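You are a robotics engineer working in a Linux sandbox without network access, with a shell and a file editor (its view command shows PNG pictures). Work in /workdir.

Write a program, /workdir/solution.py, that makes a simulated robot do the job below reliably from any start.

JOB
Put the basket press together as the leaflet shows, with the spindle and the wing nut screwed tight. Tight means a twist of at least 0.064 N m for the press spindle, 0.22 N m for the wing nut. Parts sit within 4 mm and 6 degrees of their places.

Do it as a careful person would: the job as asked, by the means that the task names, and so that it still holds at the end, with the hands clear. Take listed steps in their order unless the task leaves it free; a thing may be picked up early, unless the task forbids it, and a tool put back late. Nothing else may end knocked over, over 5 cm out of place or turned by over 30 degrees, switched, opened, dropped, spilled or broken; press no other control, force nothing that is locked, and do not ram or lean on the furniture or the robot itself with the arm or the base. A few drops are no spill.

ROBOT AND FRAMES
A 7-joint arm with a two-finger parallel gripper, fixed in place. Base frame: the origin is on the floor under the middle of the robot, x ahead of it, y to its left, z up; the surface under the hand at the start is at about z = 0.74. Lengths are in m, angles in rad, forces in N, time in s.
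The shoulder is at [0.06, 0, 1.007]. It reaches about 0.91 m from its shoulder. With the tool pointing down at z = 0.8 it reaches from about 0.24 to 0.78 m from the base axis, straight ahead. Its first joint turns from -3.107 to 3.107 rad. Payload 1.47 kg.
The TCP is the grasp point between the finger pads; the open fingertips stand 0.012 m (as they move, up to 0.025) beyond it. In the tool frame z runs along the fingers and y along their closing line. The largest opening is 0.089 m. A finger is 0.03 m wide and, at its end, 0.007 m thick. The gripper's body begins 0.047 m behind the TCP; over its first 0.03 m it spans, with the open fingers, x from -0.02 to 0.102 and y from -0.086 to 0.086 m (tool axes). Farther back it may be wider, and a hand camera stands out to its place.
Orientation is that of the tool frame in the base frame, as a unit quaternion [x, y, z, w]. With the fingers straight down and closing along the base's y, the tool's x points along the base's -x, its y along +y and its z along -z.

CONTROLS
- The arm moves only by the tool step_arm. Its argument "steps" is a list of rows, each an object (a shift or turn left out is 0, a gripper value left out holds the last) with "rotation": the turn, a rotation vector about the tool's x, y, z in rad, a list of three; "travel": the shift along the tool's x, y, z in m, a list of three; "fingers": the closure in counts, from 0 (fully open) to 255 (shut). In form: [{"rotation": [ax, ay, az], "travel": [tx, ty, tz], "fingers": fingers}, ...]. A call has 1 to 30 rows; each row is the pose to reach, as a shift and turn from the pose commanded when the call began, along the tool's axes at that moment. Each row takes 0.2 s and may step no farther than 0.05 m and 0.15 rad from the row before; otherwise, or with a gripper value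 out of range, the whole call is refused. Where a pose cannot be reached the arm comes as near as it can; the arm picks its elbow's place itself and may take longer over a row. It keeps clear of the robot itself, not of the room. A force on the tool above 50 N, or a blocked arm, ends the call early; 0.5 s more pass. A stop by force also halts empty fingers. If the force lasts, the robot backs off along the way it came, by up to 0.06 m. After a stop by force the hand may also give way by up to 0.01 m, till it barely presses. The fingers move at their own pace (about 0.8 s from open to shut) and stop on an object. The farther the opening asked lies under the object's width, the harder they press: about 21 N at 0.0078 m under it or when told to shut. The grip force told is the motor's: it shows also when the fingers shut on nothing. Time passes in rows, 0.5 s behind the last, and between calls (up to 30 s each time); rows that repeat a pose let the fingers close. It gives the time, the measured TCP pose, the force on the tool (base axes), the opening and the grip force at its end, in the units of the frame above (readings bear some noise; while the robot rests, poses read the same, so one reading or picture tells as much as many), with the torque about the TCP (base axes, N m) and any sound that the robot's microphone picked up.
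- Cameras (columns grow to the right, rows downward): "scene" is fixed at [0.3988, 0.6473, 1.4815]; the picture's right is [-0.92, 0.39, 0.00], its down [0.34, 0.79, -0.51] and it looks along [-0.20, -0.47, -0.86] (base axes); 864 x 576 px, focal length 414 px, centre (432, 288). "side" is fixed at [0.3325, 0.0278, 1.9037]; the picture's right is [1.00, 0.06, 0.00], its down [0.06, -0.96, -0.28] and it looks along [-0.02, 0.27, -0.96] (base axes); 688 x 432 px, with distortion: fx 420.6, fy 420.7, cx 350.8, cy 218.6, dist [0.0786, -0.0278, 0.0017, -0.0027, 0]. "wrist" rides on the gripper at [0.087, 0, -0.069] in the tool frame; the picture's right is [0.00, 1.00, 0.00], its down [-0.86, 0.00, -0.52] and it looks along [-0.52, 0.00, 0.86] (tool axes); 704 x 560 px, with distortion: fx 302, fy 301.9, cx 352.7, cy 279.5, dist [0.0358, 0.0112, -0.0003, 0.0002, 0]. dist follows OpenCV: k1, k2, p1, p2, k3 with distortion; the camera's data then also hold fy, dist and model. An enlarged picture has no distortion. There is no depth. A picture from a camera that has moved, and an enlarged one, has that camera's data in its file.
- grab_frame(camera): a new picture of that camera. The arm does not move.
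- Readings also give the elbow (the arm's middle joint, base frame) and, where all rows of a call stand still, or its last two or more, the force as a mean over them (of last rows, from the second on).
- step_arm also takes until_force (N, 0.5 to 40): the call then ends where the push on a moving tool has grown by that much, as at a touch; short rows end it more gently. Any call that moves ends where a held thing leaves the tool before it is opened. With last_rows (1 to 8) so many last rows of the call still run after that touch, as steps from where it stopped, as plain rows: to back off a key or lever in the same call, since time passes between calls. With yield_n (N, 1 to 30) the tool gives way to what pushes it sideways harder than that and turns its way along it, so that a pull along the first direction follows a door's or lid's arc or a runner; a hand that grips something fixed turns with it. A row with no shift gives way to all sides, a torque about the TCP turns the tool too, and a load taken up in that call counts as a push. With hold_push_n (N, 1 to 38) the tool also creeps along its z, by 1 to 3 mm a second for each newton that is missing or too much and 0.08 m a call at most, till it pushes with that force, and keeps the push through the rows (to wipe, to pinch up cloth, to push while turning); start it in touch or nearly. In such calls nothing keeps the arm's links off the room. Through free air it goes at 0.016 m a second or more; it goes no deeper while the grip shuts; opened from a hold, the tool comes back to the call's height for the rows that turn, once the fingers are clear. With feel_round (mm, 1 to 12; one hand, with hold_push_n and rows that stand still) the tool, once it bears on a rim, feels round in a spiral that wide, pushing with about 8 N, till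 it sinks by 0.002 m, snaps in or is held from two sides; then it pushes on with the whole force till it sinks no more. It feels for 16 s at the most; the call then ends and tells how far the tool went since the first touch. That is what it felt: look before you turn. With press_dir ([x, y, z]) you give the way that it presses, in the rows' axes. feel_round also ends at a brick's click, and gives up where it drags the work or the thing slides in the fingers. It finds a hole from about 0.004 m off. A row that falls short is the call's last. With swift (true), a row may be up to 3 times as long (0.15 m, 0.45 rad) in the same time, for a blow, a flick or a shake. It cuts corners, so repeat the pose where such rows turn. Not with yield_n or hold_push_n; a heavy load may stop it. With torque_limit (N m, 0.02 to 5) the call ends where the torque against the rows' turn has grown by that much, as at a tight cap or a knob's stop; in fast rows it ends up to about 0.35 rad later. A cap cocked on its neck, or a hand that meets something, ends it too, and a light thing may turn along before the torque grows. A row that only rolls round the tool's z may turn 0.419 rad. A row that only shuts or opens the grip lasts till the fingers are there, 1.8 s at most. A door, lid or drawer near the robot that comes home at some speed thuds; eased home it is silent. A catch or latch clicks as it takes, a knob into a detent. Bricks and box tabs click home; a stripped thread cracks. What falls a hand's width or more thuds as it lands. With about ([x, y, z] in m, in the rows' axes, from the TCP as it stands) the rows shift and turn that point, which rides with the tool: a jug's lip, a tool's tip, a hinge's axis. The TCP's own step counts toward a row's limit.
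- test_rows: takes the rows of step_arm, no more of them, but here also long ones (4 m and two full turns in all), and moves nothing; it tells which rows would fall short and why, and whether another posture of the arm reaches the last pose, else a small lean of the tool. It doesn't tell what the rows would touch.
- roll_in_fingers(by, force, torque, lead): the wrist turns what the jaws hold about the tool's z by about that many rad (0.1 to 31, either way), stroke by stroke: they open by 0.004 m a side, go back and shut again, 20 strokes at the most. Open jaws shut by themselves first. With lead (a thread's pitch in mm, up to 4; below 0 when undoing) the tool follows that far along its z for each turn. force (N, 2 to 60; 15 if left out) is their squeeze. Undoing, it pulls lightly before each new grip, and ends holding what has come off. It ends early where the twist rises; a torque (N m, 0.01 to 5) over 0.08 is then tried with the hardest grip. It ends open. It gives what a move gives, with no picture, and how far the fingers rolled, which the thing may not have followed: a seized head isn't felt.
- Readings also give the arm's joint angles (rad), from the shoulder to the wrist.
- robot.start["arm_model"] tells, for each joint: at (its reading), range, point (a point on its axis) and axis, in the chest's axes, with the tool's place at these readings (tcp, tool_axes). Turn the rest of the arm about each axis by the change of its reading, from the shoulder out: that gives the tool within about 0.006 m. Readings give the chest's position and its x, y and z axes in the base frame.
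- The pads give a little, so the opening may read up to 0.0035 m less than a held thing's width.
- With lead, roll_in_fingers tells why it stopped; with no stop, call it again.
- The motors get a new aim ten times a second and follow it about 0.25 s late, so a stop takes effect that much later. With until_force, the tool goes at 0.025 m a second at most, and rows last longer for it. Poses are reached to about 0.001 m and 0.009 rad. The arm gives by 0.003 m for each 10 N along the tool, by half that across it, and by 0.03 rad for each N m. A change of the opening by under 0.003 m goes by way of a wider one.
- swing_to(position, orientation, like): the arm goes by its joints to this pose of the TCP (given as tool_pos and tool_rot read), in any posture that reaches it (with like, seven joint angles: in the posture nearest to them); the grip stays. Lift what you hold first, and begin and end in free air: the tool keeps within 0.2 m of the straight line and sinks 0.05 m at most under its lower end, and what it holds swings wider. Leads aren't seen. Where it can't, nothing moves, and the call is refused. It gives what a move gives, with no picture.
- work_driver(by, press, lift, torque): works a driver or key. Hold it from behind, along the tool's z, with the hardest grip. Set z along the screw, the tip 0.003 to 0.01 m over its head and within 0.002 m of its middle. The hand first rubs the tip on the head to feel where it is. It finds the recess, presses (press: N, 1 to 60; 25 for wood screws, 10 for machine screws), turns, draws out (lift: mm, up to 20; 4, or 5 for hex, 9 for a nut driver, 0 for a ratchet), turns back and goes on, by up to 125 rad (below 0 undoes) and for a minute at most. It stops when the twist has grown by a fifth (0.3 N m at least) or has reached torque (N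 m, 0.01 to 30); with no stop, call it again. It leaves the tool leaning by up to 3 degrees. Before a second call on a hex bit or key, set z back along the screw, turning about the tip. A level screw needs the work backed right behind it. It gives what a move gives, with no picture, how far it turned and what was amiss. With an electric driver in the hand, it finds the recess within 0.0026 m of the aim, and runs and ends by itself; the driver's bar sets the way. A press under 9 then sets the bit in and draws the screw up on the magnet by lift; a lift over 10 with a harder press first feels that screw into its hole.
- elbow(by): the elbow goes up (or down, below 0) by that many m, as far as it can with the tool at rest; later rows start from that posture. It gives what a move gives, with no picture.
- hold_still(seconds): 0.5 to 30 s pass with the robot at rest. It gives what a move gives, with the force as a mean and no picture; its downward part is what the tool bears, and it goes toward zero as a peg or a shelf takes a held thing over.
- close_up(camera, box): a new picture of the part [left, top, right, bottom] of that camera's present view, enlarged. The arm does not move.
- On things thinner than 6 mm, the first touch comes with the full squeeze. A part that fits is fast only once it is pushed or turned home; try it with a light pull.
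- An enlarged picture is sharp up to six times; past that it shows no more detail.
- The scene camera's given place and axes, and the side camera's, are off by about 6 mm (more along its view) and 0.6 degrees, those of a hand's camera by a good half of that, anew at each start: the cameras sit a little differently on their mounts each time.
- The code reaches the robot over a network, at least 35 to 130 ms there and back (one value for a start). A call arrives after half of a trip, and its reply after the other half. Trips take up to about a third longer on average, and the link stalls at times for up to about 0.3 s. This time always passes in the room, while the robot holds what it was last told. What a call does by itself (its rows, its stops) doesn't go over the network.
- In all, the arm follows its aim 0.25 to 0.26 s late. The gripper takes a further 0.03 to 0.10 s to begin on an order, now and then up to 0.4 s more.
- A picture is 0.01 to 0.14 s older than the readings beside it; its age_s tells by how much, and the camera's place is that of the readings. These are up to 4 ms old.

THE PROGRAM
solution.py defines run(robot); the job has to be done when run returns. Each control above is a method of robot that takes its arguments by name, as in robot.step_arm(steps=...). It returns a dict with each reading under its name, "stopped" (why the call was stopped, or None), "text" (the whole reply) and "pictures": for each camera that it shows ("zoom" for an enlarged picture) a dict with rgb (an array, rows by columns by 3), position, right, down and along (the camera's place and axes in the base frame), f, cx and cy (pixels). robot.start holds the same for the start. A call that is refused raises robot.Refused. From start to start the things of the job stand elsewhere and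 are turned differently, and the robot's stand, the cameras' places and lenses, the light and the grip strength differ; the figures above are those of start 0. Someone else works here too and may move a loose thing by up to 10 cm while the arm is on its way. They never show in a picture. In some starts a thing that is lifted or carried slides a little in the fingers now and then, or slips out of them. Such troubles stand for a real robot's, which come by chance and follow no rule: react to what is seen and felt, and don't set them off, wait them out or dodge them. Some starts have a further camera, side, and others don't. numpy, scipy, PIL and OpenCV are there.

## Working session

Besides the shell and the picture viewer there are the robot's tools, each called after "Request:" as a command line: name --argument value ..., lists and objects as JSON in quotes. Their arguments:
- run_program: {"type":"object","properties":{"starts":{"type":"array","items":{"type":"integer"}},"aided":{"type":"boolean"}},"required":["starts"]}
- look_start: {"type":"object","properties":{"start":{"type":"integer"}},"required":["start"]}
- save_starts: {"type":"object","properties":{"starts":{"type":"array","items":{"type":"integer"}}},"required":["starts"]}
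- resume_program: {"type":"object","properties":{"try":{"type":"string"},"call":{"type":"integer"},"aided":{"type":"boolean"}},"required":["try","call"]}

Start 0 reads:
t: 0.0
tool_pos: [0.3553, 0.1955, 1.0939]
tool_rot: [0.0, 1.0, 0.0, 0.0]
wrist_force: [0.5, -0.3, 0.2]
moment: [0.0, 0.02, 0.03]
gripper_width: 0.0888
grip_force: 0.1
joint angles: [0.962, -0.436, -0.29, 2.079, -0.122, 1.485, -2.433]
elbow: [0.0275, -0.0732, 1.2929]
chest position: [-0.0001, 0.0, 1.007]
chest axes: [[1.0, 0.0002, 0.0], [-0.0002, 1.0, 0.0], [0.0, 0.0, 1.0]]
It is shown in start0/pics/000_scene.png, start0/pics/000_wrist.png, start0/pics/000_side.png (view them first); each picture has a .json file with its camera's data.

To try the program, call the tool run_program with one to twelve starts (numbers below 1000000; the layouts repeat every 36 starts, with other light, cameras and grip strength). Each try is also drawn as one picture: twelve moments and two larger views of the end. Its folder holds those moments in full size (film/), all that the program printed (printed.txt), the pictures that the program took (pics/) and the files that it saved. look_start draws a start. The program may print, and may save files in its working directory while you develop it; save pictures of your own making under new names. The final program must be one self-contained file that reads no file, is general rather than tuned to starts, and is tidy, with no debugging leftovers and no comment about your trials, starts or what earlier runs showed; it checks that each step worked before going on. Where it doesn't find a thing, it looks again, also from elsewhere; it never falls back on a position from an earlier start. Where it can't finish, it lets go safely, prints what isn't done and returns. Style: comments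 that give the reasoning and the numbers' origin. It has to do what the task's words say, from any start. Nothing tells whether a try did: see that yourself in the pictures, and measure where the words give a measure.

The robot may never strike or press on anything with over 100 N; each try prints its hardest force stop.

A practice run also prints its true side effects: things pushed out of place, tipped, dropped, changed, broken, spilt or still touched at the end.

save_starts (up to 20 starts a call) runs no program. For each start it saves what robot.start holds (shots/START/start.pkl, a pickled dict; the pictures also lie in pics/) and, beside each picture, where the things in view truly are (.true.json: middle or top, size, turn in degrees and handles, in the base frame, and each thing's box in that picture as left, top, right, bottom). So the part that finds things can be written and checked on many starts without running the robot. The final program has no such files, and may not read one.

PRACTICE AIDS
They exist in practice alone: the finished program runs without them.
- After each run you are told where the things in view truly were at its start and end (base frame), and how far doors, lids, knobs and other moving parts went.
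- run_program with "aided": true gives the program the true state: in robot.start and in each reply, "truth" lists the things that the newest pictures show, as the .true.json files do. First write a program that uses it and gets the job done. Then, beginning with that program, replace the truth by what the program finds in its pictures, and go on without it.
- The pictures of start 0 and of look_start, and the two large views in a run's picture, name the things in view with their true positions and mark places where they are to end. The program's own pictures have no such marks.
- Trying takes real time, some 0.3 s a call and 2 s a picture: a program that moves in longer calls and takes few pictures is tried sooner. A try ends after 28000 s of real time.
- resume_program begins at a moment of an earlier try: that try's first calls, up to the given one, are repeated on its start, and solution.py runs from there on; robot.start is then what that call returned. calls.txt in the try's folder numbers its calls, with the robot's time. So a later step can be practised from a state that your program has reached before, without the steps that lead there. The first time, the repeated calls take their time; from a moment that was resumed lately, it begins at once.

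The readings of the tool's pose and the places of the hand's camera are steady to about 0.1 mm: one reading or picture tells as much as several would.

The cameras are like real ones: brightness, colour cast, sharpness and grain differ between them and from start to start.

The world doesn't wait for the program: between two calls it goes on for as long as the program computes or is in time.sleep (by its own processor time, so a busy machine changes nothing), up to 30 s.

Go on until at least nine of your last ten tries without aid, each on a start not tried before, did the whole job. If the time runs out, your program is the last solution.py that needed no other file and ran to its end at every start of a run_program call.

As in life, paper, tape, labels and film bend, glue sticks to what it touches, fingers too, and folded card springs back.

```bash
cd /workdir; ls -laR . | head -60; cat start0/pics/*.json; nproc; free -g; python3 -c "import cv2, scipy, numpy; print(cv2.__version__, scipy.__version__, numpy.__version__)"; pip list 2>/dev/null | head -50
```

```text
.:
total 16
drwxr-xr-x  4 agent agent 4096 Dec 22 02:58 .
drwxr-xr-x 22 root  root  4096 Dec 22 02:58 ..
drwxr-xr-x  2 agent agent 4096 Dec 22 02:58 pics
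drwxr-xr-x  3 agent agent 4096 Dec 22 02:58 start0

./pics:
total 8
drwxr-xr-x 2 agent agent 4096 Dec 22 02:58 .
drwxr-xr-x 4 agent agent 4096 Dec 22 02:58 ..

./start0:
total 12
drwxr-xr-x 3 agent agent 4096 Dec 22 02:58 .
drwxr-xr-x 4 agent agent 4096 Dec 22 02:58 ..
drwxr-xr-x 2 agent agent 4096 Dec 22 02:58 pics

./start0/pics:
total 1684
drwxr-xr-x 2 agent agent   4096 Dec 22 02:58 .
drwxr-xr-x 3 agent agent   4096 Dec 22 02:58 ..
-rw-r--r-- 1 agent agent    198 Jan  1  1970 000_scene.json
-rw-r--r-- 1 agent agent 747549 Jan  1  1970 000_scene.png
-rw-r--r-- 1 agent agent    272 Jan  1  1970 000_side.json
-rw-r--r-- 1 agent agent 416751 Jan  1  1970 000_side.png
-rw-r--r-- 1 agent agent    272 Jan  1  1970 000_wrist.json
-rw-r--r-- 1 agent agent 534610 Jan  1  1970 000_wrist.png
{"position": [0.3988, 0.6473, 1.4815], "right": [-0.9192, 0.3938, 0.0], "down": [0.3377, 0.7883, -0.5144], "along": [-0.2026, -0.4729, -0.8575], "f": 414.5, "cx": 432.0, "cy": 288.0, "age_s": 0.122}{"position": [0.3325, 0.0278, 1.9037], "right": [0.9982, 0.06, 0.0], "down": [0.0576, -0.9597, -0.2751], "along": [-0.0165, 0.2746, -0.9614], "f": 420.6, "cx": 350.8, "cy": 218.6, "fy": 420.7, "dist": [0.0786, -0.0278, 0.0017, -0.0027, 0], "model": "radial", "age_s": 0.1}{"position": [0.2693, 0.1952, 1.1635], "right": [0.0001, 1.0, -0.0014], "down": [0.856, 0.0007, 0.5169], "along": [0.5169, -0.0012, -0.856], "f": 302.0, "cx": 352.7, "cy": 279.5, "fy": 301.9, "dist": [0.0358, 0.0112, -0.0003, 0.0002, 0], "model": "radial", "age_s": 0.027}2
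               total        used        free      shared  buff/cache   available
Mem:               3           0           3           0           0           3
Swap:              0           0           0
4.12.0 1.16.1 2.3.5
```

View /workdir/start0/pics/000_scene.png

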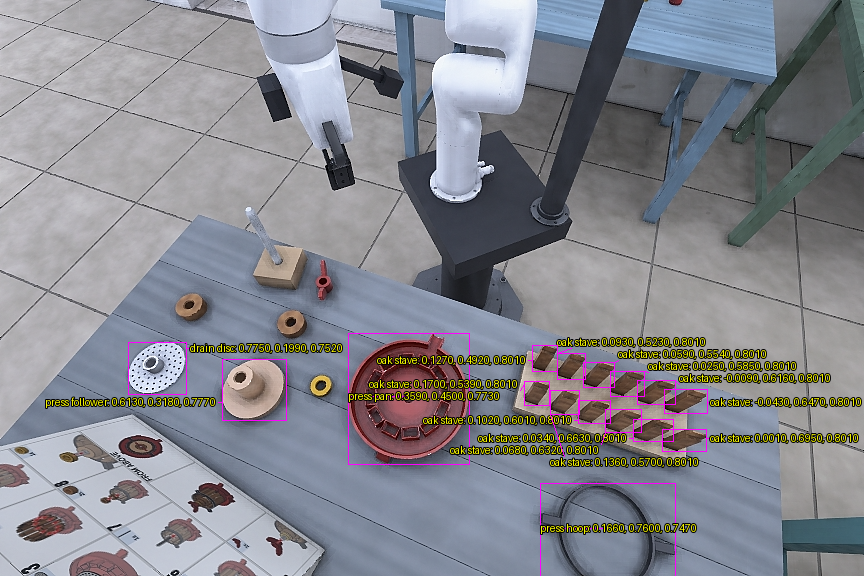

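View /workdir/start0/pics/000_wrist.png

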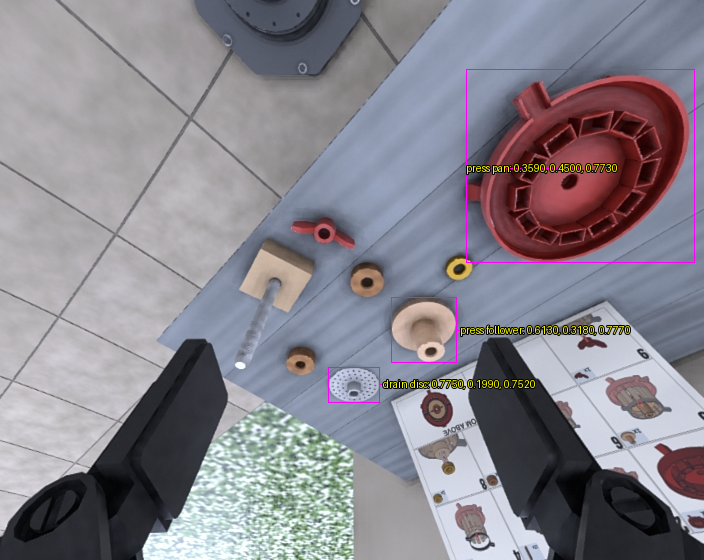

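View /workdir/start0/pics/000_side.png

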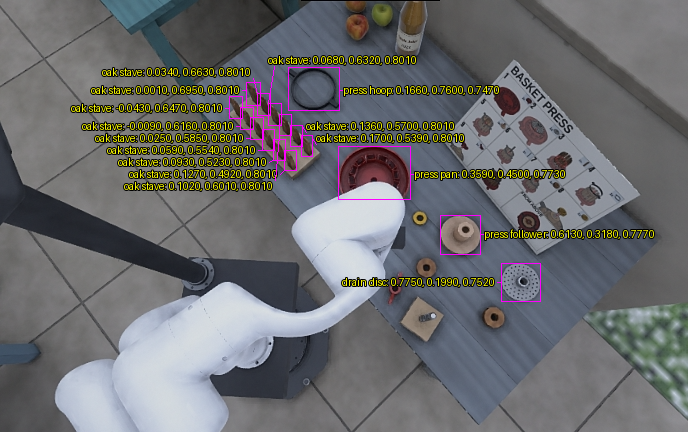

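Request:
save_starts --starts '[0,1,2,3,4,5,6,7,8,9,10,11,12,13,14,15,16,17,18,19]'

```text
shots/0: start.pkl, pics/000_scene.true.json, pics/000_wrist.true.json, pics/000_side.true.json
shots/1: start.pkl, pics/000_scene.true.json, pics/000_wrist.true.json, pics/000_side.true.json
shots/2: start.pkl, pics/000_scene.true.json, pics/000_wrist.true.json, pics/000_side.true.json
shots/3: start.pkl, pics/000_scene.true.json, pics/000_wrist.true.json, pics/000_side.true.json
shots/4: start.pkl, pics/000_scene.true.json, pics/000_wrist.true.json, pics/000_side.true.json
shots/5: start.pkl, pics/000_scene.true.json, pics/000_wrist.true.json, pics/000_side.true.json
shots/6: start.pkl, pics/000_scene.true.json, pics/000_wrist.true.json, pics/000_side.true.json
shots/7: start.pkl, pics/000_scene.true.json, pics/000_wrist.true.json, pics/000_side.true.json
shots/8: start.pkl, pics/000_scene.true.json, pics/000_wrist.true.json, pics/000_side.true.json
shots/9: start.pkl, pics/000_scene.true.json, pics/000_wrist.true.json, pics/000_side.true.json
shots/10: start.pkl, pics/000_scene.true.json, pics/000_wrist.true.json, pics/000_side.true.json
shots/11: start.pkl, pics/000_scene.true.json, pics/000_wrist.true.json, pics/000_side.true.json
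shots/12: start.pkl, pics/000_scene.true.json, pics/000_wrist.true.json, pics/000_side.true.json
shots/13: start.pkl, pics/000_scene.true.json, pics/000_wrist.true.json, pics/000_side.true.json
shots/14: start.pkl, pics/000_scene.true.json, pics/000_wrist.true.json, pics/000_side.true.json
shots/15: start.pkl, pics/000_scene.true.json, pics/000_wrist.true.json, pics/000_side.true.json
shots/16: start.pkl, pics/000_scene.true.json, pics/000_wrist.true.json, pics/000_side.true.json
shots/17: start.pkl, pics/000_scene.true.json, pics/000_wrist.true.json, pics/000_side.true.json
shots/18: start.pkl, pics/000_scene.true.json, pics/000_wrist.true.json, pics/000_side.true.json
shots/19: start.pkl, pics/000_scene.true.json, pics/000_wrist.true.json, pics/000_side.true.json
```

Request:
look_start --start 1

```text
t: 0.0
tool_pos: [0.2076, -0.4785, 1.0387]
tool_rot: [0.0, 1.0, 0.0, 0.0]
wrist_force: [0.2, 0.2, 0.0]
moment: [0.0, -0.01, -0.01]
gripper_width: 0.0887
grip_force: 0.0
joint angles: [-1.257, 0.072, -0.016, 1.749, 0.002, 1.319, 1.869]
elbow: [0.0805, -0.0708, 1.2954]
chest position: [-0.0001, -0.0, 1.007]
chest axes: [[1.0, -0.0004, 0.0], [0.0004, 1.0, 0.0], [0.0, 0.0, 1.0]]
pictures: runs/002_start1/pics/000_scene.png, runs/002_start1/pics/000_wrist.png, runs/002_start1/pics/000_side.png
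```

Request:
save_starts --starts '[20,21,22,23,24,25,26,27,28,29,30,31,32,33,34,35]'

```text
shots/20: start.pkl, pics/000_scene.true.json, pics/000_wrist.true.json, pics/000_side.true.json
shots/21: start.pkl, pics/000_scene.true.json, pics/000_wrist.true.json, pics/000_side.true.json
shots/22: start.pkl, pics/000_scene.true.json, pics/000_wrist.true.json, pics/000_side.true.json
shots/23: start.pkl, pics/000_scene.true.json, pics/000_wrist.true.json, pics/000_side.true.json
shots/24: start.pkl, pics/000_scene.true.json, pics/000_wrist.true.json, pics/000_side.true.json
shots/25: start.pkl, pics/000_scene.true.json, pics/000_wrist.true.json, pics/000_side.true.json
shots/26: start.pkl, pics/000_scene.true.json, pics/000_wrist.true.json, pics/000_side.true.json
shots/27: start.pkl, pics/000_scene.true.json, pics/000_wrist.true.json, pics/000_side.true.json
shots/28: start.pkl, pics/000_scene.true.json, pics/000_wrist.true.json, pics/000_side.true.json
shots/29: start.pkl, pics/000_scene.true.json, pics/000_wrist.true.json, pics/000_side.true.json
shots/30: start.pkl, pics/000_scene.true.json, pics/000_wrist.true.json, pics/000_side.true.json
shots/31: start.pkl, pics/000_scene.true.json, pics/000_wrist.true.json, pics/000_side.true.json
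shots/32: start.pkl, pics/000_scene.true.json, pics/000_wrist.true.json, pics/000_side.true.json
shots/33: start.pkl, pics/000_scene.true.json, pics/000_wrist.true.json, pics/000_side.true.json
shots/34: start.pkl, pics/000_scene.true.json, pics/000_wrist.true.json, pics/000_side.true.json
shots/35: start.pkl, pics/000_scene.true.json, pics/000_wrist.true.json, pics/000_side.true.json
```

```bash
cd /workdir; cat shots/0/pics/000_scene.true.json; echo; cat shots/0/pics/000_side.true.json; echo;  cat shots/0/pics/000_wrist.true.json; python3 -c "
import pickle
d=pickle.load(open('shots/0/start.pkl','rb'))
for k,v in d.items():
    if k=='pictures':
        for c,p in v.items(): print(c,{a:(b if a!='rgb' else b.shape) for a,b in p.items()})
    else: print(k,repr(v))
"
```

```text
{"time_s": 0.0, "things": [{"name": "press pan", "centre": [0.359, 0.45, 0.773], "size": [0.2, 0.228, 0.067], "yaw": -49.0, "tilt": 0, "foot_top_z": [0.74, 0.807], "box": [348, 333, 469, 464]}, {"name": "oak stave", "centre": [-0.043, 0.647, 0.801], "size": [0.022, 0.012, 0.11], "yaw": -43.0, "tilt": 0, "foot_top_z": [0.746, 0.856], "box": [664, 389, 707, 413]}, {"name": "oak stave", "centre": [-0.009, 0.616, 0.801], "size": [0.022, 0.012, 0.11], "yaw": -43.0, "tilt": 0, "foot_top_z": [0.746, 0.856], "box": [637, 380, 675, 404]}, {"name": "oak stave", "centre": [0.025, 0.585, 0.801], "size": [0.022, 0.012, 0.11], "yaw": -43.0, "tilt": 0, "foot_top_z": [0.746, 0.856], "box": [610, 371, 644, 396]}, {"name": "oak stave", "centre": [0.059, 0.554, 0.801], "size": [0.022, 0.012, 0.11], "yaw": -43.0, "tilt": 0, "foot_top_z": [0.746, 0.856], "box": [583, 362, 614, 387]}, {"name": "oak stave", "centre": [0.093, 0.523, 0.801], "size": [0.022, 0.012, 0.11], "yaw": -43.0, "tilt": 0, "foot_top_z": [0.746, 0.856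], "box": [557, 353, 585, 379]}, {"name": "oak stave", "centre": [0.127, 0.492, 0.801], "size": [0.022, 0.012, 0.11], "yaw": -43.0, "tilt": 0, "foot_top_z": [0.746, 0.856], "box": [532, 345, 557, 371]}, {"name": "oak stave", "centre": [0.001, 0.695, 0.801], "size": [0.022, 0.012, 0.11], "yaw": -43.0, "tilt": 0, "foot_top_z": [0.746, 0.856], "box": [662, 429, 706, 451]}, {"name": "oak stave", "centre": [0.034, 0.663, 0.801], "size": [0.022, 0.012, 0.11], "yaw": -43.0, "tilt": 0, "foot_top_z": [0.746, 0.856], "box": [633, 419, 673, 441]}, {"name": "oak stave", "centre": [0.068, 0.632, 0.801], "size": [0.022, 0.012, 0.11], "yaw": -43.0, "tilt": 0, "foot_top_z": [0.746, 0.856], "box": [605, 409, 641, 432]}, {"name": "oak stave", "centre": [0.102, 0.601, 0.801], "size": [0.022, 0.012, 0.11], "yaw": -43.0, "tilt": 0, "foot_top_z": [0.746, 0.856], "box": [578, 400, 610, 423]}, {"name": "oak stave", "centre": [0.136, 0.57, 0.801], "size": [0.022, 0.012, 0.11], "yaw": -43.0, "tilt": 0, "foot_top_z": [0.746, 0.856], "box": [550, 390, 579, 414]}, {"name": "oak stave", "centre": [0.17, 0.539, 0.801], "size": [0.022, 0.012, 0.11], "yaw": -43.0, "tilt": 0, "foot_top_z": [0.746, 0.856], "box": [524, 381, 549, 405]}, {"name": "press hoop", "centre": [0.166, 0.76, 0.747], "size": [0.196, 0.138, 0.015], "yaw": 144.0, "tilt": 0, "foot_top_z": [0.74, 0.755], "box": [540, 483, 675, 576]}, {"name": "drain disc", "centre": [0.775, 0.199, 0.752], "size": [0.102, 0.102, 0.024], "yaw": -164.0, "tilt": 0, "foot_top_z": [0.74, 0.764], "box": [128, 342, 186, 394]}, {"name": "press follower", "centre": [0.613, 0.318, 0.777], "size": [0.108, 0.108, 0.074], "yaw": 129.0, "tilt": 0, "foot_top_z": [0.74, 0.814], "box": [222, 359, 286, 420]}]}
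{"time_s": 0.0, "things": [{"name": "press pan", "centre": [0.359, 0.45, 0.773], "size": [0.2, 0.228, 0.067], "yaw": -49.0, "tilt": 0, "foot_top_z": [0.74, 0.807], "box": [338, 146, 410, 199]}, {"name": "oak stave", "centre": [-0.043, 0.647, 0.801], "size": [0.022, 0.012, 0.11], "yaw": -43.0, "tilt": 0, "foot_top_z": [0.746, 0.856], "box": [229, 96, 242, 118]}, {"name": "oak stave", "centre": [-0.009, 0.616, 0.801], "size": [0.022, 0.012, 0.11], "yaw": -43.0, "tilt": 0, "foot_top_z": [0.746, 0.856], "box": [240, 107, 253, 129]}, {"name": "oak stave", "centre": [0.025, 0.585, 0.801], "size": [0.022, 0.012, 0.11], "yaw": -43.0, "tilt": 0, "foot_top_z": [0.746, 0.856], "box": [250, 117, 263, 139]}, {"name": "oak stave", "centre": [0.059, 0.554, 0.801], "size": [0.022, 0.012, 0.11], "yaw": -43.0, "tilt": 0, "foot_top_z": [0.746, 0.856], "box": [262, 129, 274, 150]}, {"name": "oak stave", "centre": [0.093, 0.523, 0.801], "size": [0.022, 0.012, 0.11], "yaw": -43.0, "tilt": 0, "foot_top_z": [0.746, 0.856], "box": [273, 139, 285, 160]}, {"name": "oak stave", "centre": [0.127, 0.492, 0.801], "size": [0.022, 0.012, 0.11], "yaw": -43.0, "tilt": 0, "foot_top_z": [0.746, 0.856], "box": [284, 150, 296, 170]}, {"name": "oak stave", "centre": [0.001, 0.695, 0.801], "size": [0.022, 0.012, 0.11], "yaw": -43.0, "tilt": 0, "foot_top_z": [0.746, 0.856], "box": [246, 82, 260, 105]}, {"name": "oak stave", "centre": [0.034, 0.663, 0.801], "size": [0.022, 0.012, 0.11], "yaw": -43.0, "tilt": 0, "foot_top_z": [0.746, 0.856], "box": [257, 93, 270, 115]}, {"name": "oak stave", "centre": [0.068, 0.632, 0.801], "size": [0.022, 0.012, 0.11], "yaw": -43.0, "tilt": 0, "foot_top_z": [0.746, 0.856], "box": [268, 103, 281, 125]}, {"name": "oak stave", "centre": [0.102, 0.601, 0.801], "size": [0.022, 0.012,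 0.11], "yaw": -43.0, "tilt": 0, "foot_top_z": [0.746, 0.856], "box": [279, 114, 291, 135]}, {"name": "oak stave", "centre": [0.136, 0.57, 0.801], "size": [0.022, 0.012, 0.11], "yaw": -43.0, "tilt": 0, "foot_top_z": [0.746, 0.856], "box": [290, 125, 302, 146]}, {"name": "oak stave", "centre": [0.17, 0.539, 0.801], "size": [0.022, 0.012, 0.11], "yaw": -43.0, "tilt": 0, "foot_top_z": [0.746, 0.856], "box": [301, 135, 312, 156]}, {"name": "press hoop", "centre": [0.166, 0.76, 0.747], "size": [0.196, 0.138, 0.015], "yaw": 144.0, "tilt": 0, "foot_top_z": [0.74, 0.755], "box": [288, 67, 339, 110]}, {"name": "drain disc", "centre": [0.775, 0.199, 0.752], "size": [0.102, 0.102, 0.024], "yaw": -164.0, "tilt": 0, "foot_top_z": [0.74, 0.764], "box": [501, 263, 540, 301]}, {"name": "press follower", "centre": [0.613, 0.318, 0.777], "size": [0.108, 0.108, 0.074], "yaw": 129.0, "tilt": 0, "foot_top_z": [0.74, 0.814], "box": [440, 215, 480, 254]}]}
{"time_s": 0.0, "things": [{"name": "press pan", "centre": [0.359, 0.45, 0.773], "size": [0.2, 0.228, 0.067], "yaw": -49.0, "tilt": 0, "foot_top_z": [0.74, 0.807], "box": [466, 69, 694, 262]}, {"name": "oak stave", "centre": [-0.043, 0.647, 0.801], "size": [0.022, 0.012, 0.11], "yaw": -43.0, "tilt": 0, "foot_top_z": [0.746, 0.856]}, {"name": "oak stave", "centre": [-0.009, 0.616, 0.801], "size": [0.022, 0.012, 0.11], "yaw": -43.0, "tilt": 0, "foot_top_z": [0.746, 0.856]}, {"name": "oak stave", "centre": [0.025, 0.585, 0.801], "size": [0.022, 0.012, 0.11], "yaw": -43.0, "tilt": 0, "foot_top_z": [0.746, 0.856]}, {"name": "oak stave", "centre": [0.059, 0.554, 0.801], "size": [0.022, 0.012, 0.11], "yaw": -43.0, "tilt": 0, "foot_top_z": [0.746, 0.856]}, {"name": "oak stave", "centre": [0.093, 0.523, 0.801], "size": [0.022, 0.012, 0.11], "yaw": -43.0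, "tilt": 0, "foot_top_z": [0.746, 0.856]}, {"name": "oak stave", "centre": [0.127, 0.492, 0.801], "size": [0.022, 0.012, 0.11], "yaw": -43.0, "tilt": 0, "foot_top_z": [0.746, 0.856]}, {"name": "oak stave", "centre": [0.001, 0.695, 0.801], "size": [0.022, 0.012, 0.11], "yaw": -43.0, "tilt": 0, "foot_top_z": [0.746, 0.856]}, {"name": "oak stave", "centre": [0.034, 0.663, 0.801], "size": [0.022, 0.012, 0.11], "yaw": -43.0, "tilt": 0, "foot_top_z": [0.746, 0.856]}, {"name": "oak stave", "centre": [0.068, 0.632, 0.801], "size": [0.022, 0.012, 0.11], "yaw": -43.0, "tilt": 0, "foot_top_z": [0.746, 0.856]}, {"name": "oak stave", "centre": [0.102, 0.601, 0.801], "size": [0.022, 0.012, 0.11], "yaw": -43.0, "tilt": 0, "foot_top_z": [0.746, 0.856]}, {"name": "oak stave", "centre": [0.136, 0.57, 0.801], "size": [0.022, 0.012, 0.11], "yaw": -43.0, "tilt": 0, "foot_top_z": [0.746, 0.856]}, {"name": "oak stave", "centre": [0.17, 0.539, 0.801], "size": [0.022, 0.012, 0.11], "yaw": -43.0, "tilt": 0, "foot_top_z": [0.746, 0.856]}, {"name": "press hoop", "centre": [0.166, 0.76, 0.747], "size": [0.196, 0.138, 0.015], "yaw": 144.0, "tilt": 0, "foot_top_z": [0.74, 0.755]}, {"name": "drain disc", "centre": [0.775, 0.199, 0.752], "size": [0.102, 0.102, 0.024], "yaw": -164.0, "tilt": 0, "foot_top_z": [0.74, 0.764], "box": [328, 367, 379, 402]}, {"name": "press follower", "centre": [0.613, 0.318, 0.777], "size": [0.108, 0.108, 0.074], "yaw": 129.0, "tilt": 0, "foot_top_z": [0.74, 0.814], "box": [391, 297, 456, 362]}]}stopped None
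text 't: 0.0\ntool_pos: [0.3553, 0.1955, 1.0939]\ntool_rot: [0.0, 1.0, 0.0, 0.0]\nwrist_force: [0.5, -0.3, 0.2]\nmoment: [0.0, 0.02, 0.03]\ngripper_width: 0.0888\ngrip_force: 0.1\njoint angles: [0.962, -0.436, -0.29, 2.079, -0.122, 1.485, -2.433]\nelbow: [0.0275, -0.0732, 1.2929]\nchest position: [-0.0001, 0.0, 1.007]\nchest axes: [[1.0, 0.0002, 0.0], [-0.0002, 1.0, 0.0], [0.0, 0.0, 1.0]]'
t 0.0
tool_pos [0.3553, 0.1955, 1.0939]
tool_rot [0.0, 1.0, 0.0, 0.0]
wrist_force [0.5, -0.3, 0.2]
moment [0.0, 0.02, 0.03]
gripper_width 0.0888
grip_force 0.1
joint angles [0.962, -0.436, -0.29, 2.079, -0.122, 1.485, -2.433]
elbow [0.0275, -0.0732, 1.2929]
chest position [-0.0001, 0.0, 1.007]
chest axes [[1.0, 0.0002, 0.0], [-0.0002, 1.0, 0.0], [0.0, 0.0, 1.0]]
scene {'position': array([0.3988, 0.6473, 1.4815]), 'right': array([-0.9192,  0.3938,  0.    ]), 'down': array([ 0.3377,  0.7883, -0.5144]), 'along': array([-0.2026, -0.4729, -0.8575]), 'f': 414.5, 'cx': 432.0, 'cy': 288.0, 'age_s': 0.122, 'rgb': (576, 864, 3)}
wrist {'position': array([0.2693, 0.1952, 1.1635]), 'right': array([ 1.0e-04,  1.0e+00, -1.4e-03]), 'down': array([8.560e-01, 7.000e-04, 5.169e-01]), 'along': array([ 0.5169, -0.0012, -0.856 ]), 'f': 302.0, 'cx': 352.7, 'cy': 279.5, 'fy': 301.9, 'dist': array([ 0.0358,  0.0112, -0.0003,  0.0002,  0.    ]), 'model': 'radial', 'age_s': 0.027, 'rgb': (560, 704, 3)}
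side {'position': array([0.3325, 0.0278, 1.9037]), 'right': array([0.9982, 0.06  , 0.    ]), 'down': array([ 0.0576, -0.9597, -0.2751]), 'along': array([-0.0165,  0.2746, -0.9614]), 'f': 420.6, 'cx': 350.8, 'cy': 218.6, 'fy': 420.7, 'dist': array([ 0.0786, -0.0278,  0.0017, -0.0027,  0.    ]), 'model': 'radial', 'age_s': 0.1, 'rgb': (432, 688, 3)}
arm_model {'at': [0.96133, -0.43703, -0.28972, 2.07869, -0.12182, 1.48458, -2.43386], 'range': [[-3.05433, 3.05433], [-2.02458, 2.05949], [-3.05433, 3.05433], [-0.05236, 3.15905], [-3.05433, 3.05433], [-1.65806, 3.10669], [-3.05433, 3.05433]], 'point': [[0.06, 0.0, 0.0], [0.06, 0.0, 0.0], [-0.011, -0.1017, 0.2655], [0.0274, -0.0729, 0.2868], [0.2978, 0.1461, 0.3339], [0.2978, 0.1461, 0.3339], [0.3555, 0.1956, 0.2369]], 'axis': [[0.0, 0.0, 1.0], [-0.8199, 0.5725, 0.0], [-0.2423, -0.3471, 0.906], [-0.6375, 0.7609, 0.121], [0.7569, 0.6479, -0.0862], [-0.6503, 0.7597, -0.0001], [0.0, -0.0001, -1.0]], 'slides': [False, False, False, False, False, False, False], 'tcp': [0.3555, 0.1956, 0.0871], 'tool_axes': [[-1.0, -0.0002, 0.0], [-0.0002, 1.0, -0.0001], [0.0, -0.0001, -1.0]]}
```

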